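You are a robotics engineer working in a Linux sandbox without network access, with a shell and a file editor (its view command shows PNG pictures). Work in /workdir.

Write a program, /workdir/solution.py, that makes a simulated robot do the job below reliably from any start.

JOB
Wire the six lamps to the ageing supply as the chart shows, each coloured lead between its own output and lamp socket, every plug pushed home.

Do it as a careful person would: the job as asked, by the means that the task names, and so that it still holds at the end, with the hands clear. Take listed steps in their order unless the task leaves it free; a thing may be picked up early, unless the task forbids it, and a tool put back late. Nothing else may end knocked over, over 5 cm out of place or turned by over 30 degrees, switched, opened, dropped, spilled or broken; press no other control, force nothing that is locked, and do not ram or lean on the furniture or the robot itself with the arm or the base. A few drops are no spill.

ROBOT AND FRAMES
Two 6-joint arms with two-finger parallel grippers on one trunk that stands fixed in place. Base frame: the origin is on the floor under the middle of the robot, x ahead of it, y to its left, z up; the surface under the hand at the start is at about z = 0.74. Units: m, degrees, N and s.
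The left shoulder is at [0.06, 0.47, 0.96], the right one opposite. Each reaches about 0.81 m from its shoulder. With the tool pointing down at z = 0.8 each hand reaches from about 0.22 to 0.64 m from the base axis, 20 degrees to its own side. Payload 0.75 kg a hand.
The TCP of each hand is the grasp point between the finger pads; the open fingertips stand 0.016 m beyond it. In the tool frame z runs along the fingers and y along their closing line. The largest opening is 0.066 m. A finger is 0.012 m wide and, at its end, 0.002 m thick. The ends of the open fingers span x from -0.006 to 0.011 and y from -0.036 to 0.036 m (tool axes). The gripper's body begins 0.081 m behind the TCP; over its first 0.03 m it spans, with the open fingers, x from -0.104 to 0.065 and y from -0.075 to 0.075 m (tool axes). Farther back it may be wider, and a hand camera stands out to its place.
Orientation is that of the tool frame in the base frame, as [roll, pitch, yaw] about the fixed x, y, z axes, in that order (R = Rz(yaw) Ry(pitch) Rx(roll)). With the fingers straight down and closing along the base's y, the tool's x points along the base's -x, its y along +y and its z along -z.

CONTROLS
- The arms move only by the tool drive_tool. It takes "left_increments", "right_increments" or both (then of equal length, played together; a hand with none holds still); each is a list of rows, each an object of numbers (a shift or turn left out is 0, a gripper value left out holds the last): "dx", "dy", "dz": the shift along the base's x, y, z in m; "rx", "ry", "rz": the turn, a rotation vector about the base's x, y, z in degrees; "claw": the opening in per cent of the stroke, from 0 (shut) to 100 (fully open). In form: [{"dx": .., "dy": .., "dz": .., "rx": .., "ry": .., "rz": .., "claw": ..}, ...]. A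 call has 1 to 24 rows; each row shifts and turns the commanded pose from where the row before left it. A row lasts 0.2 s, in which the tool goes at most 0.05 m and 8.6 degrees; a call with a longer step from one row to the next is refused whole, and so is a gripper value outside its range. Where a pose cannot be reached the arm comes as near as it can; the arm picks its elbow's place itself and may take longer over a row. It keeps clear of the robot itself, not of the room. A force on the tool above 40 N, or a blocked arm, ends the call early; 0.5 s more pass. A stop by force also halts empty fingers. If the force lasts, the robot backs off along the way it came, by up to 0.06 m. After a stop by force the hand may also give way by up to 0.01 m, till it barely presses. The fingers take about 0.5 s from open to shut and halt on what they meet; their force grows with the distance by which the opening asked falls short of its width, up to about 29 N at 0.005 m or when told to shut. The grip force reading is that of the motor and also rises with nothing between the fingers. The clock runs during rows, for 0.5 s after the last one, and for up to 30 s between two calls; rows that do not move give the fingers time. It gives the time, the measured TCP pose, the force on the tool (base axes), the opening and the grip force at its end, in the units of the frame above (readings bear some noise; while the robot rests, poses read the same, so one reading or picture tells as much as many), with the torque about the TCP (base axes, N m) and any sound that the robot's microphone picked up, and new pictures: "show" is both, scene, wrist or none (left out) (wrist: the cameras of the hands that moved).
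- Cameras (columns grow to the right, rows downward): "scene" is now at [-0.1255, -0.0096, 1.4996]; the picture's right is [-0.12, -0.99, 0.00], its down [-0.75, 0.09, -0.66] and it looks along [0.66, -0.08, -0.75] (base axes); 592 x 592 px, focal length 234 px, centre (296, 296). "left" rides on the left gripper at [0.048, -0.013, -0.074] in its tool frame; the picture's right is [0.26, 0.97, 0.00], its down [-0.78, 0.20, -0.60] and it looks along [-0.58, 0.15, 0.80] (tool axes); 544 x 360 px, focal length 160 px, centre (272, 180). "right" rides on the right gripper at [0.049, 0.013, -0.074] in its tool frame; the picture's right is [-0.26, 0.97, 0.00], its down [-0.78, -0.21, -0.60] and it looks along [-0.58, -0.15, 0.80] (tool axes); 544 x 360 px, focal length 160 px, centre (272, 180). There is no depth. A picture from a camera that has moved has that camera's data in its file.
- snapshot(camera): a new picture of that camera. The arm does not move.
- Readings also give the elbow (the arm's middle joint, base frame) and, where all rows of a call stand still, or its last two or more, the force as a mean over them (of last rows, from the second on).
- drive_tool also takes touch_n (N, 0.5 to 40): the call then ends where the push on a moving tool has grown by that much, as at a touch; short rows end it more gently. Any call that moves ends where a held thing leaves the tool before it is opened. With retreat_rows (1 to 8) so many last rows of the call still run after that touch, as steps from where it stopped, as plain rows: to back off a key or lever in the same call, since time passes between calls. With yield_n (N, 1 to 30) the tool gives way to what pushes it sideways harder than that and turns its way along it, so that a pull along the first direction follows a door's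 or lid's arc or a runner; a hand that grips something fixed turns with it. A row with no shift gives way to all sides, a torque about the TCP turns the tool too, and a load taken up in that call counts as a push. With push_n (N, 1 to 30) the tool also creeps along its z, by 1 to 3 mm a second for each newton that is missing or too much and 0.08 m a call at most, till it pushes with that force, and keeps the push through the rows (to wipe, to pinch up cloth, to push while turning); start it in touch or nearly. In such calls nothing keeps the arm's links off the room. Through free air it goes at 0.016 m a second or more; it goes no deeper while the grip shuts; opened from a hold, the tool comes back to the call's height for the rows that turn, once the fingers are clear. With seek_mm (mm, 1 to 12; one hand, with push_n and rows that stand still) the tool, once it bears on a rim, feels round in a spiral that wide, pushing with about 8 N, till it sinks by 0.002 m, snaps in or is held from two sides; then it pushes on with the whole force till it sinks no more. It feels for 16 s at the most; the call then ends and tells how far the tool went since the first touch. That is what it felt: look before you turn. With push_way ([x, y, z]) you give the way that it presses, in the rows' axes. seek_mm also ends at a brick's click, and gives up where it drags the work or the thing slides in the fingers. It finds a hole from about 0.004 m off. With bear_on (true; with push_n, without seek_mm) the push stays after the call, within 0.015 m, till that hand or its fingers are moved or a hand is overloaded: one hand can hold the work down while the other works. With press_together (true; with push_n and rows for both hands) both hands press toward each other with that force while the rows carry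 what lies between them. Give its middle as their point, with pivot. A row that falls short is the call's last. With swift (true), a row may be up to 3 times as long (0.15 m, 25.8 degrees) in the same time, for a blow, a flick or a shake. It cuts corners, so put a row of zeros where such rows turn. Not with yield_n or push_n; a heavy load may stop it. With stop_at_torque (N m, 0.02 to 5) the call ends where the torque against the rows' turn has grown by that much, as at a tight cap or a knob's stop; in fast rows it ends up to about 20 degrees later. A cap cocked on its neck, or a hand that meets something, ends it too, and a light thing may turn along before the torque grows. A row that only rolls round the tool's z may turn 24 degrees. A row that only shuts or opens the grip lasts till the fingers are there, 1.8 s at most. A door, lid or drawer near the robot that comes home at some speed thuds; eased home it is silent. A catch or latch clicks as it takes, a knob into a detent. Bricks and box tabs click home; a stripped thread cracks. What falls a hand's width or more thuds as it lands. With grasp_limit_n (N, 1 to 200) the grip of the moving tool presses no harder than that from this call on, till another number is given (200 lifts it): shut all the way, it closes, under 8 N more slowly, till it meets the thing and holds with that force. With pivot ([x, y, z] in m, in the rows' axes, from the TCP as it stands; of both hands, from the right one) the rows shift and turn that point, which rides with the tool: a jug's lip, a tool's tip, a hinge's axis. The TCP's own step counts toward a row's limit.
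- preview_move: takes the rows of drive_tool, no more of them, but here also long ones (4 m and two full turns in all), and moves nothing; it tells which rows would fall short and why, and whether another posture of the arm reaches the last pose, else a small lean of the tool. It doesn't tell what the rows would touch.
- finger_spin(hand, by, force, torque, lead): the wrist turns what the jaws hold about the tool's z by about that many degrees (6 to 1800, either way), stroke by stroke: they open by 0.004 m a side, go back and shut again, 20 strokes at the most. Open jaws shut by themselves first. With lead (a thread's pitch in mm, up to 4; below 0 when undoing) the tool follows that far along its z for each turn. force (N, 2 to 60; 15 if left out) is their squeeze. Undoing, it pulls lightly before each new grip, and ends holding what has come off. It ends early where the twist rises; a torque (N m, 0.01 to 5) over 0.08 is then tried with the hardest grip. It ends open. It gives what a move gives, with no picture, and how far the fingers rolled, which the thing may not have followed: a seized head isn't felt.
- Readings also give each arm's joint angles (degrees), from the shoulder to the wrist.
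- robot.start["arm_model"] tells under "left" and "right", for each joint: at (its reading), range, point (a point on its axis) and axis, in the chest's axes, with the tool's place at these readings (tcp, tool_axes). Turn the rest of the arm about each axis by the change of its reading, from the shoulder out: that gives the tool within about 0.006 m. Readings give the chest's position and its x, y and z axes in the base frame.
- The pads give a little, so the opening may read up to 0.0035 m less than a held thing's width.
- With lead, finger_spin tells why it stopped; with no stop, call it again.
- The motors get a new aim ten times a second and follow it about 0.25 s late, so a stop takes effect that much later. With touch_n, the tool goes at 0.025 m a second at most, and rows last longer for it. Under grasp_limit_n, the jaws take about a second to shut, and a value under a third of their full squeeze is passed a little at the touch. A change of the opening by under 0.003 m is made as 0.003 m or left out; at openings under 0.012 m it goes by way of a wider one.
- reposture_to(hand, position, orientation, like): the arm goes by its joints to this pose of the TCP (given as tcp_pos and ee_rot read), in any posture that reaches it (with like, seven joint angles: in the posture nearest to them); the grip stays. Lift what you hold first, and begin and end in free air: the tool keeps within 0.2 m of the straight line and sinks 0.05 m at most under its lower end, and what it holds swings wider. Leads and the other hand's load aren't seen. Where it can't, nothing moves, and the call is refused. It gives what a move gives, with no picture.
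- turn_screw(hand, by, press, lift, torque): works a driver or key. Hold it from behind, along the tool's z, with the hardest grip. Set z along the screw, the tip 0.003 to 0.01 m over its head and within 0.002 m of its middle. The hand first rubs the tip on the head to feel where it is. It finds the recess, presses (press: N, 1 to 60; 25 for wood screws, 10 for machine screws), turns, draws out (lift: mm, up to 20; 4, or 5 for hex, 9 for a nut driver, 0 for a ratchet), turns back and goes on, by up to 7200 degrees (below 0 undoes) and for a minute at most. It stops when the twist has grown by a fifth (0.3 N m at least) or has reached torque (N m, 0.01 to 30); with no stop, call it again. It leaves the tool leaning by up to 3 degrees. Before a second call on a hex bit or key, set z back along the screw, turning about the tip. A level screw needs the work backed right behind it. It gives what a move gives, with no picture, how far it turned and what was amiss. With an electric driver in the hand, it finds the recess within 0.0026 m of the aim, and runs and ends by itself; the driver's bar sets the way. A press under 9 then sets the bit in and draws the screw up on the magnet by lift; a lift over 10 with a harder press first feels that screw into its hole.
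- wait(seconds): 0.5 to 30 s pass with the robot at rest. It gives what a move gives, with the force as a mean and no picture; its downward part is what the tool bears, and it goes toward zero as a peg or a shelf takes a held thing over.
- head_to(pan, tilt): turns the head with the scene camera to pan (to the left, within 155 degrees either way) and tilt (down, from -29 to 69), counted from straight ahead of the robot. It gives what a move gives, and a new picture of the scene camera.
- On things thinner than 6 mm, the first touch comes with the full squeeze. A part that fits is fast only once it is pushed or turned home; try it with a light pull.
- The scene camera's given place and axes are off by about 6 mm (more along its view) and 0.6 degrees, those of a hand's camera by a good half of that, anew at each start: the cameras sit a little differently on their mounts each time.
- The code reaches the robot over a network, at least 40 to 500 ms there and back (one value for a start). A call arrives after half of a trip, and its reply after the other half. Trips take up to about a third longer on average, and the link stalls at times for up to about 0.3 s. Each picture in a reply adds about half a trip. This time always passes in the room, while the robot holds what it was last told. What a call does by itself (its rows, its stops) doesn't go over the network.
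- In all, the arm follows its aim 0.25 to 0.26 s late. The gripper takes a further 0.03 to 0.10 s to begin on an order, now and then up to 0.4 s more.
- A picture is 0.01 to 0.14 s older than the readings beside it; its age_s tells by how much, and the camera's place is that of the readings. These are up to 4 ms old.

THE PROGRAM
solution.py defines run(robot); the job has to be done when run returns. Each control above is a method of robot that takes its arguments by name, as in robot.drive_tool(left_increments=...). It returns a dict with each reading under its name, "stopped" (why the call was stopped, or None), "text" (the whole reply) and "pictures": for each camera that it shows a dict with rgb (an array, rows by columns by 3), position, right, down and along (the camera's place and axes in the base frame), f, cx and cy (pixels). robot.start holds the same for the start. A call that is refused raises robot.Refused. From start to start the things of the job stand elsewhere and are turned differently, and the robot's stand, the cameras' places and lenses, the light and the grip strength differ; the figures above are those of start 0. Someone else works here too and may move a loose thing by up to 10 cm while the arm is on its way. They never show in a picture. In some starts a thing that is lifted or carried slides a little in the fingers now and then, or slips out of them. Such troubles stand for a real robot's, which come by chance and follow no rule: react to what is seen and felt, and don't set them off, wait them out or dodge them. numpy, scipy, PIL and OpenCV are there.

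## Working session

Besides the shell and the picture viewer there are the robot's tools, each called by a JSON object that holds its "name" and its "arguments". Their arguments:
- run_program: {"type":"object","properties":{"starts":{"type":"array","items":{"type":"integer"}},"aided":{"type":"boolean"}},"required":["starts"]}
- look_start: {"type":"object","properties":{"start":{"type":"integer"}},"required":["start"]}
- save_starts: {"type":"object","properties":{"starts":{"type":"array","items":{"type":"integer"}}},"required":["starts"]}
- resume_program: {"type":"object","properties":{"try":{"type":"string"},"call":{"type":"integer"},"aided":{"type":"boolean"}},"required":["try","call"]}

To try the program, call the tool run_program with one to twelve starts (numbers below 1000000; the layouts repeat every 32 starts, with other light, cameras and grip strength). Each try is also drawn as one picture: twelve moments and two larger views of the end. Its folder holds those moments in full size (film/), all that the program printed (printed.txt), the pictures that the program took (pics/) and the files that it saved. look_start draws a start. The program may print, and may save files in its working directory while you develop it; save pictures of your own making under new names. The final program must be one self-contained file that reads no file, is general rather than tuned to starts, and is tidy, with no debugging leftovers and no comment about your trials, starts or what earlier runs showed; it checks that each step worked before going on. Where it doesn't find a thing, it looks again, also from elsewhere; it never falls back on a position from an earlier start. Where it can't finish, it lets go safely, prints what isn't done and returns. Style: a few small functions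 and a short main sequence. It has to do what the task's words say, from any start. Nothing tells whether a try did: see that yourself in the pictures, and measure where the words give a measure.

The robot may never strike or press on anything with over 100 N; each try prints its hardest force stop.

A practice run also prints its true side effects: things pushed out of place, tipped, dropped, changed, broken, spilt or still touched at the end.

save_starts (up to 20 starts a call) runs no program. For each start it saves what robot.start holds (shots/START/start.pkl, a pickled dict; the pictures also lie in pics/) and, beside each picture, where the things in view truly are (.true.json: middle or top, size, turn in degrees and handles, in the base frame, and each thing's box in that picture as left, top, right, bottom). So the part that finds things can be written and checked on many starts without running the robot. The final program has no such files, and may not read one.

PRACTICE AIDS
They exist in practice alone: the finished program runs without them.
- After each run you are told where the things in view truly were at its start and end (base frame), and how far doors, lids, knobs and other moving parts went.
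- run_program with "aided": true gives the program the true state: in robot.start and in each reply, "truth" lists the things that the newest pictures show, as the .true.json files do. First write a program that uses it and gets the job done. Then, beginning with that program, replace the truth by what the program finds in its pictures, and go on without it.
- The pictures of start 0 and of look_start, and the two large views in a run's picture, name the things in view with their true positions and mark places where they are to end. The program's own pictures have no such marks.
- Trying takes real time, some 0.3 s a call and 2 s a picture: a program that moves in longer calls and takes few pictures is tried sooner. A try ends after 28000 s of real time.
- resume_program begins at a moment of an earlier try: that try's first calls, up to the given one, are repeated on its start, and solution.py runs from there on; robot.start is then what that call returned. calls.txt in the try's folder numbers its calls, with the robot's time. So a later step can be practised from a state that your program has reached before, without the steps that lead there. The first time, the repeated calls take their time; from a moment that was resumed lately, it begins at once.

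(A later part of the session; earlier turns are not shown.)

```bash
cd /workdir && cat src/30_arm.py src/40_cell.py
```

```text
# ---------------------------------------------------------------- fingers

FINGER_EDGES = MM * np.array([[(6.8, 0.2, 17.2), (-1.7, 0.0, 16.9)], [(-1.7, 0.0, 16.9), (-13.1, 3.3, -14.1)],
                              [(7.8, 2.1, 17.5), (14.0, 16.0, -13.7)]])
FINGER_HULLS = [MM * np.array(hull) for hull in (
    [(6.8, 0, 17.2), (-1.7, 0, 17), (7.8, 2.1, 17.5), (-28, 6.8, -34.5), (-29, 8, -58), (14, 5, -14),
     (12.5, 16, -14), (20, 6.5, -44), (15, 30, -37.5)],
    [(12.5, 6.5, -19), (15.5, 5, -24), (22, 6, -36.5), (11, 18, -18), (14, 20, -24), (21, 24, -36), (25, 31, -44)],
    [(24, 10, -42), (24, 28.5, -50), (19, 22.5, -83.5), (24.5, 20.5, -70.5), (-14.5, 7, -70), (-21, 8, -56.5)])]


def on_finger(points, side, opening):
    return points * [1, side, 1] + [0, side * opening / 2, 0]


def finger_mask(view, mount, opening, sides=(1, -1)):
    mask = np.zeros(view.rgb.shape[:2], np.uint8)
    for side, hull in itertools.product(sides, FINGER_HULLS):
        pixels = view.project(on_finger(hull, side, opening), mount) - 0.5
        cv2.fillConvexPoly(mask, cv2.convexHull(np.round(pixels * 8).astype(np.int32)), 1, shift=3)
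    return mask.astype(np.float32)


def fit_mount(view, opening):
    """Shift view.pose, the camera's pose on the tool, till the fingertips lie where they show."""
    rows = []
    for side, (edge, count) in itertools.product((1, -1), zip(FINGER_EDGES, (4, 10, 10))):
        a, b = on_finger(edge, side, opening)
        for t in np.linspace(0.25, 0.75 if count < 10 else 1, count):
            point = a + t * (b - a)
            rows.append((point, unit(b - a), unit(point - on_finger(np.array([4, 2, 0]) * MM, side, opening))))
    points, *outward = np.moveaxis(np.array(rows), 1, 0)
    grey = view.rgb.max(-1)
    soft = np.minimum(cv2.GaussianBlur(grey, (0, 0), 1), 110)
    pixels, normals = edge_normals(view, points, outward)
    span = np.arange(-14, 14.1) * MM
    shifts = np.stack(np.meshgrid(span, span, span[::2]), -1).reshape(-1, 3) @ view.pose[:3, :3].T
    moved = view.project(points - shifts[:, None])
    contrast = sample(soft, moved + 1.5 * normals) - sample(soft, moved - 1.5 * normals)
    view.pose = shifted(view.pose, *shifts[contrast.sum(1).argmax()])
    for reach in (3, 2, 1.5):
        pixels, normals = edge_normals(view, points, outward)
        found, rises = find_edges(grey, pixels, normals, reach)

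        def misses(step):
            return ((view.project(points - step) - found) * normals).sum(1)[rises > 8]

        step, _ = robust_step(misses(np.zeros(3)), slopes(misses, 3), np.zeros(3), np.eye(3) * 1e-4, reach / 3)
        view.pose = shifted(view.pose, *step)
    return (np.abs(misses(step * 0)) < 0.8).sum() > 0.7 * len(points)


# ---------------------------------------------------------------- room to move

def skeleton(sections):
    """Points along the edges of a solid given by its sections (z, x0, x1, y0, y1) in mm."""
    corners = np.array([[(x0, y0, z), (x1, y0, z), (x1, y1, z), (x0, y1, z)] for z, x0, x1, y0, y1 in sections])
    t = np.linspace(0, 1, 6)[:, None, None, None]
    along = corners[:-1] * t + corners[1:] * (1 - t)
    around = corners * t + np.roll(corners, 1, 1) * (1 - t)
    return MM * np.vstack([along.reshape(-1, 3), around.reshape(-1, 3)])


FINGER = skeleton([(17.3, -2, 7.8, 0, 2), (-14, -15, 14, 3, 16), (-44, -29, 25, 6, 31), (-81, -21, 25, 7, 25)])
HAND = np.vstack([skeleton([(z, *spans) for z in heights]) for heights, spans in (
    ((-81, -111), (-30, 30, -75, 75)), ((-81, -125), (-104, -30, -22, 22)),
    ((-70, -105), (35, 65, -30, 30)), ((-111, -230), (-35, 35, -45, 45)))])
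FIXTURES = MM * np.array(  # supply, racks, lamps and what stands behind them
    [[(0, -165, 0), (200, 165, 107)], [(0, -461, 0), (200, 461, 90)], [(9, 180, 0), (200, 461, 136)],
     [(9, -461, 0), (200, -180, 136)], [(110, -900, 0), (400, 900, 400)]])
DECK_EDGE = (0.193, 0.826)  # x and z, in the base frame, that keep the hand off the robot's own deck


def fingers_at(opening):
    return np.vstack([on_finger(FINGER, side, opening) for side in (1, -1)])


def clearance(tool, opening, plugged=()):
    """The gripper's distance from the fixtures and the plugged plugs, and its body's from the bench."""
    plugs = [[(-0.045, SOCKET_Y[name] - 0.007, 0.032), (0, SOCKET_Y[name] + 0.007, 0.047)] for name in plugged]
    boxes = np.concatenate([FIXTURES, np.reshape(plugs, (-1, 2, 3))])
    points = apply(tool, np.vstack([HAND, fingers_at(opening)]))
    outside = np.maximum(np.maximum(boxes[:, :1] - points, points - boxes[:, 1:]), 0)
    return min(np.linalg.norm(outside, axis=-1).min(), points[:len(HAND), 2].min() - 0.012)


# ---------------------------------------------------------------- arms

JOINTS = [0, 1, 3, 4, 5, 6]
ROW_KEYS = ("dx", "dy", "dz", "rx", "ry", "rz")
FULL_OPENING = 66 * MM
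STIFFNESS = np.array([60, 290, 250, 35, 110, 30])  # N m per radian
FRICTION = np.radians([0.11, 0.62, 0.34, 0.26, 0.28, 0.25])  # by how much a joint trails its aim


def rows_for(step, stride=0.045):
    step = np.r_[step[:3], np.degrees(step[3:])]
    count = int(max(np.linalg.norm(step[:3]) / stride, np.linalg.norm(step[3:]) / 8)) + 1
    return [dict(zip(ROW_KEYS, (step / count).tolist()))] * count


class Arm:
    """One arm: its kinematics, a running calibration against the station, and its moves.

    The calibration is a Kalman filter over the joints' zero errors (6), the base's pose (6),
    the camera's turn on its mount (3) and a local rest error (6) that fades as the hand travels.
    """
    REST_ERROR = spread(0.7, 0.15)

    def __init__(self, robot, name, reply):
        self.robot, self.name = robot, name
        self.side = 1 if name == "left" else -1
        model, chest = robot.start["arm_model"][name], np.array(robot.start["chest position"])
        self.zero = np.radians(np.array(model["at"])[JOINTS])
        self.limits = np.radians(np.array(model["range"])[JOINTS]).T
        self.pivots = np.array(model["point"])[JOINTS] + chest
        self.axes = unit(np.array(model["axis"])[JOINTS])
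        self.tcp = frame(model["tcp"] + chest, Rotation.from_matrix(np.array(model["tool_axes"]).T).as_matrix())
        self.base = frame((0, 0, -BENCH_Z))
        self.errors = np.zeros(21)
        self.doubt = np.diag(np.r_[np.radians([1, 1, 1, 2.5, 2.5, 2.5]) ** 2, np.diag(spread(
            (15, 15, 3), (0.2, 0.2, 0.7))), np.radians([0.35] * 3) ** 2, np.diag(self.REST_ERROR)])
        self.lag, self.heard = np.zeros(6), ""
        self.read(reply)
        self.mount = np.linalg.inv(self.chain(self.q)[0]) @ View(robot.start["pictures"][name]).stated
        self.fixed_at = self.pose

    def chain(self, q):
        """The tool's pose in the base frame at these joint angles, and its Jacobian."""
        pose, pivots, axes = np.eye(4), [], []
        for pivot, axis, angle in zip(self.pivots, self.axes, q - self.zero):
            pivots.append(apply(pose, pivot))
            axes.append(pose[:3, :3] @ axis)
            turn = rotation(axis * angle)
            pose = pose @ frame(pivot - turn @ pivot, turn)
        pose = pose @ self.tcp
        return pose, np.c_[np.cross(axes, pose[:3, 3] - np.array(pivots)), axes].T

    def solve(self, goal, q):
        """Joint angles near q that put the chain at goal, and by how much they miss."""
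        for _ in range(40):
            pose, jacobian = self.chain(q)
            miss = gap(pose, goal)
            if np.abs(miss).max() < 1e-5:
                break
            step = np.linalg.solve(jacobian.T @ jacobian + 1e-5 * np.eye(6), jacobian.T @ miss)
            q = np.clip(q + step * min(1, 0.4 / np.abs(step).max()), *self.limits)
        return q, np.abs(miss).max()

    def true_pose(self, q, errors=None):
        errors = self.errors if errors is None else errors
        return nudged(nudged(self.base, errors[6:12]) @ self.chain(q + errors[:6])[0], errors[15:])

    def joints_for(self, goal, near):
        base = nudged(self.base, self.errors[6:12])
        q, miss = self.solve(np.linalg.inv(base) @ nudged(goal, -self.errors[15:]), near + self.errors[:6])
        return q - self.errors[:6], miss

    def reach(self, goal):
        """Joint angles that put the tool at goal with some range to spare, or None."""
        local = np.linalg.inv(nudged(self.base, self.errors[6:12])) @ goal
        wrist = apply(local, (0, 0, -0.2)) - self.pivots[1]
        if not 0.2 < np.linalg.norm(wrist) < 0.585:
            return None
        waist = -self.side * np.arctan2(wrist[1], wrist[0])
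        roll = np.angle(np.exp(1j * (waist + self.side * np.arctan2(-local[0, 1], local[1, 1]))))
        q, miss = self.joints_for(goal, np.array([waist, 0.1, 1.5, 0, 1.4, roll]))
        spare = min((q - self.limits[0]).min(), (self.limits[1] - q).min())
        if miss > 1e-4 or spare < 0.1 or q[4] < 0.3 or abs(q[3]) > 1.6:
            return None
        hand = np.vstack([apply(pose, np.vstack([HAND, fingers_at(OPENING)])) for pose in (local, self.chain(q)[0])])
        return q if (hand[:, ::2] > DECK_EDGE).any(1).all() else None

    @property
    def pose(self):
        return self.true_pose(self.q)

    @property
    def shoulder(self):
        return apply(self.base, self.pivots[1])

    def camera(self, errors=None):
        errors = self.errors if errors is None else errors
        return self.true_pose(self.q, errors) @ self.mount @ frame(turn=rotation(errors[12:15]))

    def read(self, reply):
        self.heard += reply.get("heard") or ""
        turn = Rotation.from_euler("xyz", reply[self.name + "_ee_rot"], degrees=True).as_matrix()
        q = np.radians(np.array(reply[self.name + "_joint angles"])[JOINTS])
        pose, jacobian = self.chain(q)
        weights = np.array([1e4] * 3 + [1e3] * 3)
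        a = jacobian * weights[:, None]
        miss = gap(pose, frame(reply[self.name + "_tcp_pos"], turn)) * weights
        self.q = q + np.linalg.solve(a.T @ a + 1e6 * np.eye(6), a.T @ miss)
        self.opening = reply[self.name + "_grip_width"]
        self.force = np.array(reply[self.name + "_contact_force"])

    def drive(self, rows, **options):
        reply = self.robot.drive_tool(**{self.name + "_increments": rows}, **options)
        self.read(reply)
        if reply["stopped"]:
            self.lag = np.zeros(6)
            raise Trouble(reply["stopped"])

    def path(self, start, goal, stride=0.03):
        """Joint angles from start to goal; the hand goes straight and turns as the joints would."""
        a, b = self.true_pose(start)[:3, 3], self.true_pose(goal)[:3, 3]
        count = int(max(np.linalg.norm(b - a) / stride, np.degrees(np.abs(goal - start).max()) / 7)) + 1
        qs = []
        for t in np.arange(1, count) / count:
            q = start + t * (goal - start)
            straight, miss = self.joints_for(frame(a + t * (b - a), self.true_pose(q)[:3, :3]), q)
            qs.append(straight if miss < 1e-3 else q)
        return qs + [goal]

    def follow(self, qs):
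        """Drive through joint angles, leading each joint by the lag that its friction causes."""
        start, lag, rows = self.q, self.lag, []
        aim = self.chain(start + lag)[0]
        for before, q in zip(qs, qs[1:]):
            lag = np.where(np.abs(q - before) > 1e-4, np.sign(q - before) * FRICTION, lag)
            step = gap(aim, self.chain(q + lag)[0])
            aim = nudged(aim, step)
            rows += rows_for(step)
        for k in range(0, len(rows), 24):
            self.drive(rows[k:k + 24])
        note("follow", (self.name, start, self.lag, qs[-1], lag, self.q, len(rows)))  #DEV
        stuck = (np.abs(self.q - start) < np.radians(0.06)) & (np.abs(qs[-1] - start) < np.radians(1.5))
        self.lag = np.clip(np.where(stuck, lag + qs[-1] - self.q, lag), -FRICTION, FRICTION)

    def move(self, *goals, stride=0.03):
        """Go straight through nearby poses."""
        qs = [self.q]
        for goal in goals:
            qs += self.path(qs[-1], self.joints_for(goal, qs[-1])[0], stride)
        self.follow(qs)

    def travel(self, goal, plugged=()):
        """Go to a pose, giving the fixtures as wide a berth as it takes."""
        end = self.reach(goal)
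        if end is None:
            raise Trouble(f"the {self.name} arm does not reach there")
        need = min(0.012, 0.7 * min(clearance(pose, self.opening, plugged) for pose in (self.pose, goal)))
        for back in (0, 0.03, 0.06, 0.1, 0.14):
            stops = [self.joints_for(shifted(self.true_pose(q), -back, 0, 0.6 * back), q)[0] for q in (self.q, end)]
            qs = [self.q]
            for stop in (stops if back else []) + [end]:
                qs += self.path(qs[-1], stop)
            if min(clearance(self.true_pose(q), self.opening, plugged) for q in qs) >= need:
                return self.follow(qs)
        raise Trouble(f"there is no free way for the {self.name} arm")

    def steer(self, lag, stride=0.015):
        """Set by how much the joints' aim lies ahead of where they stand."""
        aim = self.q + lag
        self.drive(rows_for(gap(self.chain(self.q + self.lag)[0], self.chain(aim)[0]), stride))
        self.lag = aim - self.q

    def nudge(self, step, force=0.0, point=np.zeros(3)):
        """Shift the aim by a small step, and on till the soft joints push a tool point along x with more force."""
        lever = np.cross(self.pose[:3, :3] @ point, [1, 0, 0])
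        load = np.kron(np.eye(2), self.base[:3, :3].T) @ np.r_[1, 0, 0, lever] * force
        change = self.joints_for(shifted(self.pose, *step), self.q)[0] - self.q
        self.steer(self.lag + change + self.chain(self.q)[1].T @ load / STIFFNESS, 0.005 if force else 0.015)

    def slacken(self):
        """Stop pressing, but do not pull."""
        self.steer(np.clip(self.lag, -0.7 * FRICTION, 0.7 * FRICTION))

    def creep(self, goal, axis, count, point=np.zeros(3)):
        """Bring a tool point to goal in even steps along an axis, halving the sideways error at each."""
        for left in range(count, 0, -1):
            self.nudge((goal - apply(self.pose, point)) * np.where(np.arange(3) == axis, 1 / left, 0.55))
            say('creep', (apply(self.pose, point) - goal) * 1000)  #DEV
        return goal - apply(self.pose, point)

    def grip(self, opening, force=200):
        self.drive([{"claw": 100 * opening / FULL_OPENING}, {}], grasp_limit_n=force)

    def look(self):
        view = View(self.robot.snapshot(camera=self.name)["pictures"][self.name], self.camera())
        view.hidden = finger_mask(view, np.linalg.inv(self.pose) @ view.pose, self.opening)
        return view

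    def calibrate(self, view):
        """Correct the calibration by the station's front in this picture; tells if it was seen."""
        travel = gap(self.fixed_at, self.pose)
        keep = np.exp(-np.linalg.norm(travel[:3]) / 0.15 - np.linalg.norm(travel[3:]) / 0.7)
        fade = np.r_[np.ones(15), np.full(6, keep)]
        self.errors, self.doubt = self.errors * fade, self.doubt * np.outer(fade, fade)
        self.doubt[15:, 15:] += (1 - keep ** 2) * self.REST_ERROR + spread(0.1, 0.02)
        self.fixed_at = self.pose
        view.pose = expected = self.camera()
        slope = slopes(lambda step: gap(expected, self.camera(self.errors + step)), 21)
        doubt = slope @ self.doubt @ slope.T
        lost = np.trace(doubt[:3, :3]) > (7 * MM) ** 2
        if lost:
            match_rings(view, doubt)
        left, shows, found = fit_front(view, doubt, expected, (5, 4, 3, 2, 1.5) if lost else (4, 3, 2, 1.5))
        good = found.sum() >= max(150 if lost else 25, 0.45 * shows.sum())
        note("calibrate", self, view, expected, shows, found, good)  #DEV
        if good:
            gain = self.doubt @ slope.T @ np.linalg.inv(doubt)
            self.errors = self.errors + gain @ gap(expected, view.pose)
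            self.doubt = self.doubt - gain @ (doubt - left) @ gain.T
        view.pose = self.camera()
        return good


# ---------------------------------------------------------------- the work cell

class Cell:
    """The robot, its calibrated arms and what has been plugged so far."""

    def __init__(self, robot):
        self.robot, self.chart = robot, {}
        self.plugged, self.home = {}, set()  # the colour in each socket; where the plug was seen to be home
        self.goes, self.failures = dict.fromkeys(HUES, 0), dict.fromkeys(HUES, 0)
        self.arms = [Arm(robot, name, robot.start) for name in ("left", "right")]
        self.scene, self.dice = None, np.random.default_rng(0)

    def anchor(self, colour):
        """The socket that holds an end of this lead, or None."""
        return next((socket for socket in self.plugged if self.plugged[socket] == colour), None)

    def popped(self):
        return any("pop" in arm.heard for arm in self.arms)

    def nearest(self, y):
        """The arms, the one whose shoulder is nearer to this y first."""
        return sorted(self.arms, key=lambda arm: abs(arm.shoulder[1] - y))

    def park(self, *arms):
        for arm in arms or self.arms:
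            home = arm.base @ tool_pose((0.36, arm.side * 0.5, BENCH_Z + 0.26))
            if np.linalg.norm(gap(arm.pose, home)[:3]) > 0.04:
                arm.travel(home, self.plugged)

    def go(self, arm, goal):
        self.park(*[other for other in self.arms if other is not arm])
        arm.travel(goal, self.plugged)

    def fits(self, arm, tool, opening=OPENING, margin=7 * MM, but=None):
        plugged = [name for name in self.plugged if name != but]
        return clearance(tool, opening, plugged) > margin and arm.reach(tool) is not None

    def near(self, arm, place, heading=0.0, tilt=25.0):
        """A tool pose to look from, drawn towards the arm's shoulder till it is within reach."""
        for draw, less, lean in itertools.product(np.arange(0, 0.5, 0.03), (0, 10, 20), (0, -15)):
            way = unit((arm.shoulder - place) * [0.3, 1, 0])
            tool = tool_pose(place + draw * way, heading, tilt - less, arm.side * lean)
            if self.fits(arm, tool, FULL_OPENING, 0.012):
                return tool
        raise Trouble(f"the {arm.name} arm cannot look there")

    def survey(self):
        self.park()
        return View(self.robot.snapshot(camera="scene")["pictures"]["scene"], self.scene)

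    def look(self, arm):
        """A hand camera's picture that also serves to correct the arm's calibration."""
        view = arm.look()
        arm.calibrate(view)
        return view


def find_station(cell):
    """With the hands out of the way, find the station and read its chart till two looks agree."""
    for arm in cell.arms:
        arm.move(tool_pose((0.36, arm.side * 0.5, 0.26)))
    charts = []
    for pan, tilt in ((0, 45), (0, 50), (5, 48), (-5, 52), (10, 50), (-10, 46), (0, 54), (0, 40)):
        view = View(cell.robot.head_to(pan=pan, tilt=tilt)["pictures"]["scene"])
        with contextlib.suppress(Trouble):
            station = locate_station(view)
            charts.append(read_chart(view))
            say("station", station[:3, 3] * 1000, charts[-1]); note("station", station)  #DEV
            if charts[-1] in charts[:-1]:
                cell.scene, cell.chart = view.pose, charts[-1]
                for arm in cell.arms:
                    arm.base = np.linalg.inv(station)
                    arm.fixed_at = arm.pose
                return
    raise Trouble("the supply and its chart could not be made out")


def calibrate_arm(cell, arm):
    """Show the hand camera its own fingers and the station's front from several sides."""
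    mounted, fixes = False, 0
    for x, y, z, heading, tilt in 2 * [(-0.12, 0.15, 0.18, -10, 45), (-0.09, 0.03, 0.13, -20, 40),
                                       (-0.09, 0.32, 0.15, -20, 30), (-0.07, 0.2, 0.11, 15, 30)]:
        cell.go(arm, cell.near(arm, (x, arm.side * y, z), arm.side * heading, tilt))
        if not mounted:
            view = arm.look()
            view.pose = arm.mount
            mounted = fit_mount(view, arm.opening)
            arm.mount = view.pose if mounted else arm.mount
            say("mount", mounted)  #DEV
        fixes += mounted and arm.calibrate(arm.look())
        if fixes == 4:
            return
    raise Trouble(f"the {arm.name} hand camera could not be calibrated")
```

```bash
cd /workdir && cat src/50_see.py src/60_grip.py src/27_chart.py
```

```text
# ---------------------------------------------------------------- seeing plugs

PINCH = frame((-12.4 * MM, 0, 0))  # the point on a plug where the fingers take it
SIGHT_LINE = PINCH @ turned("y", 35)  # its x runs along the hand camera's view of a held plug
ON_BENCH = spread((5, 5, 1), (10, 5, 10))
IN_HAND = spread((1, 0.5, 1), (2, 5, 1.5), SIGHT_LINE)
SLIPPED = spread((2, 0.5, 2), (2, 5, 1.5), SIGHT_LINE)
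IN_SOCKET = spread((4, 0.3, 0.3), (12, 1, 1))


def seat_of(socket, roll=0.0):
    return frame((0, SOCKET_Y[socket], SOCKET_Z)) @ turned("x", roll)


def hide_plugged(cell, view):
    for socket in cell.plugged:
        view.hidden = painted(view, view.hidden, apply(seat_of(socket), np.vstack(PLUG_PARTS) * [1.2, 1.3, 1.3]), 1)
    return view


def distance(plug, other):
    return np.linalg.norm(middle_of(plug) - middle_of(other))


def alike(plug, other, shift, degrees):
    return distance(plug, other) < shift and plug[:3, 0] @ other[:3, 0] > np.cos(np.radians(degrees))


def fit_loose(view, colour, guess):
    """Fit a plug near a guess: lying flat or, twisted by its cable, on an edge or on its nose."""
    best = fit_plug(view, colour, guess, ON_BENCH)
    for pitch, roll in itertools.product((0, 14, 30), (0, 30, -30)):
        if best[1] < 0.8:
            start = lying(*middle_of(guess)[:2], heading_of(guess)) @ frame((13 * MM, 0, 0.7 * MM))
            start = start @ turned("y", pitch) @ turned("x", roll)
            towards = view.pose[:3, 3] - middle_of(start)
            start = shifted(start, *(towards / towards[2] * [1, 1, 0] * (middle_of(start)[2] - LYING_Z)))
            plug, share = fit_plug(view, colour, start, ON_BENCH, (7, 5, 3, 2, 1.5))
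            best = max(best, (plug, share - pitch / 300), key=lambda fit: fit[1])
    return best


def painted(view, image, points, value):
    """A copy of a picture with the outline of these points filled in."""
    return cv2.fillConvexPoly(image.copy(), cv2.convexHull(view.project(points).astype(np.int32)), value)


def trailing(view, colour, plug):
    """How much more of the lead's colour shows behind a plug's body than ahead of it."""
    amount = painted(view, colourness(view, colour, strict=True) * (1 - view.hidden), apply(plug, PLUG_PARTS[0]), 0)
    spots = MM * np.array([[(end * x - 13.6, y, -2) for x in range(17, 44, 2) for y in range(-6, 7, 2)] for end in (-1, 1)])
    behind, ahead = sample(amount, view.project(apply(plug, spots))).mean(1)
    return behind - ahead


def loose_plugs(view, colour, guesses=()):
    """The plugs that a hand camera's picture confirms, each with the share of its outline seen."""
    starts = [*guesses, *(plug for _, plug in search_plugs(view, colour, 2))]
    starts += [plug @ frame((-27 * MM, 0, 0)) @ turned("z", 180) for plug in starts]
    found, fits = [], [fit_loose(view, colour, start) for start in starts]
    for plug, share in sorted(fits, key=lambda fit: -fit[1] - 0.4 * trailing(view, colour, fit[0])):
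        expected = any(distance(plug, guess) < 12 * MM for guess in guesses)
        if share > (0.58 if expected else 0.72) and -15 < pitch_of(plug) < 45 \
                and all(distance(plug, other) > 11 * MM for _, other in found):
            found.append((share, plug))
    return found


def sight_plug(view, colour, guess):
    """The plug nearest to the guess in a hand camera's picture, if it lies open."""
    found = loose_plugs(view, colour, [guess])
    say("sight", *[f"{s:.2f}{pm(p)}" for s, p in found])  #DEV
    if not found:
        raise Trouble(f"no {colour} plug lies there")
    plug = min(found, key=lambda f: distance(f[1], guess) - 0.05 * f[0])[1]
    if covered(view, colour, plug):
        raise Trouble(f"a cable lies over the {colour} plug")
    return plug


def sweep(cell, colour):
    """Look for a lead's loose plugs with the hand cameras, all along the bench."""
    for y, arm in itertools.product((0.1, 0.3, 0.48), cell.arms):
        cell.go(arm, cell.near(arm, (-0.22, arm.side * y, 0.13), tilt=0))
        arm.grip(FULL_OPENING)
        found = loose_plugs(hide_plugged(cell, cell.look(arm)), colour)
        say("sweep", arm.name, y, *[pm(p) for _, p in found])  #DEV
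        if found:
            return found
    raise Trouble(f"no loose {colour} plug was found")


def find_plugs(cell, colour, scene):
    """The loose plugs of a lead in the scene picture, each with its score."""
    return [find for find in search_plugs(scene, colour, 1 if cell.anchor(colour) else 2) if find[0] > 0.6]


def outermost(scene, colour):
    """The x of the part of a lead that lies nearest to the bench's front edge."""
    x, y = np.meshgrid(np.arange(-0.29, 0, 2 * MM), np.arange(-0.62, 0.62, 2 * MM))
    amount = sample(colourness(scene, colour, strict=True), scene.project(np.stack([x, y, 0 * x + CABLE_Z], -1)))
    return x[0, np.argmax(np.cumsum((amount * (amount > 0.25)).sum(0)) > 8)]


def clutter(view):
    """How strongly each pixel has the colour of any lead."""
    return np.max([colourness(view, colour, strict=True) for colour in HUES], 0) * (1 - view.hidden)


def crowding(view, places):
    """How densely leads lie around each place."""
    around = MM * np.array([(x, y, 0) for x in range(-24, 25, 4) for y in range(-24, 25, 4)])
    return sample(clutter(view), view.project(places[:, None] + around)).mean(1)


def covered(view, colour, plug):
    """Whether another lead lies over a plug, where the fingers would carry it along."""
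    inside = painted(view, 0 * view.hidden, apply(plug, PLUG_PARTS[0] * [0.65, 0.8, 0.8]), 1)
    others = np.max([colourness(view, other, strict=True) for other in HUES if other != colour], 0)
    say("cover", round(((others > 0.5) * inside * (1 - view.hidden)).sum() / max(inside.sum(), 1), 2))  #DEV
    return ((others > 0.5) * inside * (1 - view.hidden)).sum() > 0.08 * inside.sum()


def cable_beside(view, plug):
    """Whether a cable lies where the fingers would come down."""
    spots = MM * np.array([[(x, side * y, 0) for x in range(-20, -4, 2)] for side in (1, -1) for y in range(9, 16)])
    spots = apply(lying(*plug[:2, 3], heading_of(plug)), spots) * [1, 1, 0] + [0, 0, CABLE_Z]
    amount = painted(view, clutter(view), apply(plug, PLUG_PARTS[0] * [1, 1.2, 1.2]), 0)
    return (sample(amount, view.project(spots)) > 0.5).sum() > 5


def sight_held(cell, arm, colour, held):
    """The held plug's pose on the tool; it may have turned or slid since it was last seen.

    A plug that is held over its corners counts as square to the fingers, as its pin is round."""
    if not PLUG_WIDTHS[0] < arm.opening < PLUG_WIDTHS[1]:
        raise Trouble(f"the {colour} plug has slipped out")
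    view = cell.look(arm)
    view.hidden = finger_mask(view, np.linalg.inv(arm.pose) @ view.pose, arm.opening, (-arm.side,))
    corner = np.interp(arm.opening / MM, (12, 14.5, 16, 16.9), (0, 13, 26, 45))

    def best(moves, covariance):
        options = []
        for (x, z, pitch), roll in itertools.product(moves, {corner, -corner} if corner > 4 else {0}):
            start = held @ PINCH @ frame((x * MM, 0, z * MM)) @ turned("y", pitch) @ np.linalg.inv(PINCH)
            plug, share = fit_plug(view, colour, arm.pose @ start @ turned("x", roll), covariance)
            options.append((share - np.hypot(x, z) / 100 - abs(pitch) / 300, plug @ turned("x", -roll)))
        return max(options, key=lambda option: option[0])

    share, plug = best([(0, 0, 0), (0, 0, -10)], IN_HAND)
    if share < 0.6:
        other = best(itertools.product((0, -5, 5), (0, -3, 3), (0, -15, 15, -30)), SLIPPED)
        share, plug = other if other[0] > share + 0.05 else (share, plug)
    say("held", pm(np.linalg.inv(HELD) @ np.linalg.inv(arm.pose) @ plug), round(share, 2), "at", pm(plug))  #DEV
    note("held", dict(colour=colour, plug=plug, tool=arm.pose, before=held, share=share, opening=arm.opening))  #DEV
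    return np.linalg.inv(arm.pose) @ plug, share > 0.45


def seated_depth(view, colour, socket):
    """How far a plug's front stands off the panel, or None if it is not in the socket."""
    plug, share = max((fit_plug(view, colour, shifted(seat_of(socket, roll), x * MM), IN_SOCKET)
                       for x in (0, -4, -8) for roll in (0, -22, 22, 45)), key=lambda fit: fit[1])
    say("seated", socket, pm(np.linalg.inv(seat_of(socket)) @ plug), round(share, 2))  #DEV
    return -plug[0, 3] if share > 0.5 and plug[0, 3] > -0.012 else None


# ---------------------------------------------------------------- choosing grips

TILT = 27


def grip_pose(thing, style, floor):
    """The tool astride the thing's origin, with its fingertips at the floor's height."""
    swivel, tilt, lean = style
    tool = tool_pose(thing[:3, 3], heading_of(thing) + swivel, tilt, lean)
    lowest = apply(tool, fingers_at(14 * MM))[:, 2].min()
    return tool @ frame((0, 0, (floor - lowest) / tool[2, 2]))


def plug_grip(plug, style, high=False):
    """A grip on a plug; a high one keeps the fingertips above the cables."""
    swivel, tilt, lean = style
    tilt += np.clip(pitch_of(plug) - 4, 0, 18) * np.cos(np.radians(swivel))
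    floor = max(middle_of(plug)[2] - 6.5 * MM, 5.5 * MM if high else 1.5 * MM)
    return grip_pose(plug @ PINCH, (swivel, tilt, lean), floor)


def awkwardness(style):
    swivel, tilt, lean = style
    return abs((swivel + 90) % 180 - 90) / 12 + abs(tilt - TILT) / 16 + (lean / 12) ** 2 + (swivel > 90) / 2


STYLES = sorted(itertools.product((0, 15, -15, 30, -30, 180, 165, 195, 150, 210), (TILT, 34, 21, 10, 0, -12),
                                  (0, 10, -10, 20, -20)), key=awkwardness)
DIRECT_STYLES = [style for style in STYLES if style[0] < 90 and style[1] > 20]
HELD = np.linalg.inv(plug_grip(lying(0, 0, 0), STYLES[0])) @ lying(0, 0, 0)
SEAT_TURNS = sorted(itertools.product((0, 10, -10, 20, -20, 30, -30), (0, 3, -3, 6, -6)),
                    key=lambda turn: abs(turn[0]) + 5 * abs(turn[1]))


def can_grip(cell, arm, tool):
    return all(cell.fits(arm, shifted(tool, z=z)) for z in (0, 0.05))


def choose_seat(cell, arm, socket, held, turns=SEAT_TURNS):
    """The plug's seat, rolled and a little pitched so that the hand fits there, or None."""
    for roll, pitch in turns:
        seat = seat_of(socket, roll) @ turned("y", pitch)
        tool = seat @ np.linalg.inv(held)
        if cell.fits(arm, tool, margin=2 * MM, but=socket) and arm.reach(shifted(tool, -0.05)) is not None:
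            return seat
    return None


def direct_grips(cell, plug, socket, styles=DIRECT_STYLES):
    """For each arm that can take the plug straight to the socket: cost, arm and style."""
    for arm in cell.arms:
        seats = {}
        for tilt in {style[1] for style in styles}:
            held = np.linalg.inv(plug_grip(lying(0, 0, 0), (0, tilt, 0))) @ lying(0, 0, 0)
            seats[tilt] = choose_seat(cell, arm, socket, held, [turn for turn in SEAT_TURNS if not turn[1]])
        for style in styles:
            if seats[style[1]] is not None and can_grip(cell, arm, plug_grip(plug, style)):
                stretch = max(abs(arm.shoulder[1] - SOCKET_Y[socket]) - 0.47, 0)
                yield awkwardness(style) + 3 * abs(seats[style[1]][2, 1]) + 20 * stretch, arm, style
                break


def choose_grip(cell, plug, socket):
    """The cheapest grip as cost, arm, style and whether it serves for plugging in.

    There is none for a plug that lies beneath a plugged one."""
    ends = apply(plug, [(0, 0, 0), (-0.03, 0, 0)])
    if any(x > -0.055 and abs(y - SOCKET_Y[name]) < 0.022 for x, y, _ in ends for name in cell.plugged):
        return None
    options = [(*option, True) for option in direct_grips(cell, plug, socket)]
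    for arm in cell.arms if not options or min(option[0] for option in options) > 4 else ():
        style = next((style for style in STYLES if can_grip(cell, arm, plug_grip(plug, style))), None)
        if style is not None:
            options.append((4 + awkwardness(style), arm, style, False))
    return min(options, key=lambda option: option[0], default=None)


# ---------------------------------------------------------------- the chart

CHART_PLANE = frame((0.15, 0, 0.08)) @ turned("y", 25)
CHART_ROWS = 90 + 37 * np.arange(6)  # middles of the rows, in mm below the top of the template


def flat_chart(view):
    """The chart seen square on at a millimetre a pixel, found by its heading and its colour bars."""
    template = np.zeros((300, 440), np.float32)
    template[10:46, 18:422] = 1
    for row in CHART_ROWS:
        template[row - 10:row + 10, 108:332] = 1
    options = []
    for scale in np.arange(0.88, 1.13, 0.02):
        y, z = np.meshgrid(np.arange(320, -320, -1) * scale * MM, np.arange(380, -90, -1) * scale * MM)
        flat = sample(view.rgb, view.project(apply(CHART_PLANE, np.stack([0 * y, y, z], -1))), how=cv2.INTER_CUBIC)
        match = cv2.matchTemplate(np.ptp(flat, axis=-1), template, cv2.TM_CCOEFF_NORMED)
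        _, score, _, (left, top) = cv2.minMaxLoc(match)
        options.append((score, flat[top:top + 300, left:left + 440]))
    score, flat = max(options, key=lambda option: option[0])
    say("chart match", score)  #DEV
    if score < 0.5:
        raise Trouble("the chart was not found")
    return flat


def glyph_likeness(patch, glyph):
    """How well a patch of the chart shows this letter or digit."""
    drawn = cv2.putText(np.zeros((110, 110), np.uint8), glyph, (15, 95), cv2.FONT_HERSHEY_SIMPLEX, 3.6, 255, 11)
    left, top, width, height = cv2.boundingRect(drawn)
    scores = []
    for wide, high in itertools.product((0.29, 0.32, 0.35), (24, 26, 28)):
        size = round(width * wide), high
        template = cv2.resize(drawn[top:top + height, left:left + width], size, interpolation=cv2.INTER_AREA)
        template = cv2.GaussianBlur(np.pad(template, (((34 - high) // 2,) * 2, ((36 - size[0]) // 2,) * 2)), (0, 0), 1.8)
        scores.append(cv2.matchTemplate(-patch.mean(-1), template.astype(np.float32), cv2.TM_CCOEFF_NORMED).max())
    return max(scores)


def bar_likeness(patch, colour):
    """How well a patch of the chart shows a bar of this colour."""
    red, green, blue = np.median(patch[18:30, np.r_[115:165, 275:325]], (0, 1)) / np.median(patch[:, 30:50], (0, 1))
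    chroma = red - (green + blue) / 2 + 0.866j * (green - blue)
    if HUES[colour] is None:
        return 1 - 2 * abs(chroma)
    return np.exp(-(np.angle(chroma * np.exp(-1j * np.radians(HUES[colour]))) / 0.5) ** 2) * min(4 * abs(chroma), 1)


def read_chart(view):
    """For each colour its output and its lamp."""
    flat = flat_chart(view)
    rows = [flat[row - 24:row + 24] for row in CHART_ROWS]
    columns = []
    for likeness, span, names in ((bar_likeness, np.s_[:], list(HUES)), (glyph_likeness, np.s_[46:98], "123456"),
                                  (glyph_likeness, np.s_[341:393], "ABCDEF")):
        scores = np.array([[likeness(row[:, span], name) for name in names] for row in rows])
        chosen = linear_sum_assignment(scores, maximize=True)
        note("chart", scores)  #DEV
        if scores[chosen].min() < 0.5:
            raise Trouble("the chart could not be read")
        columns.append([names[k] for k in chosen[1]])
    return {colour: output + lamp for colour, output, lamp in zip(*columns)}
```

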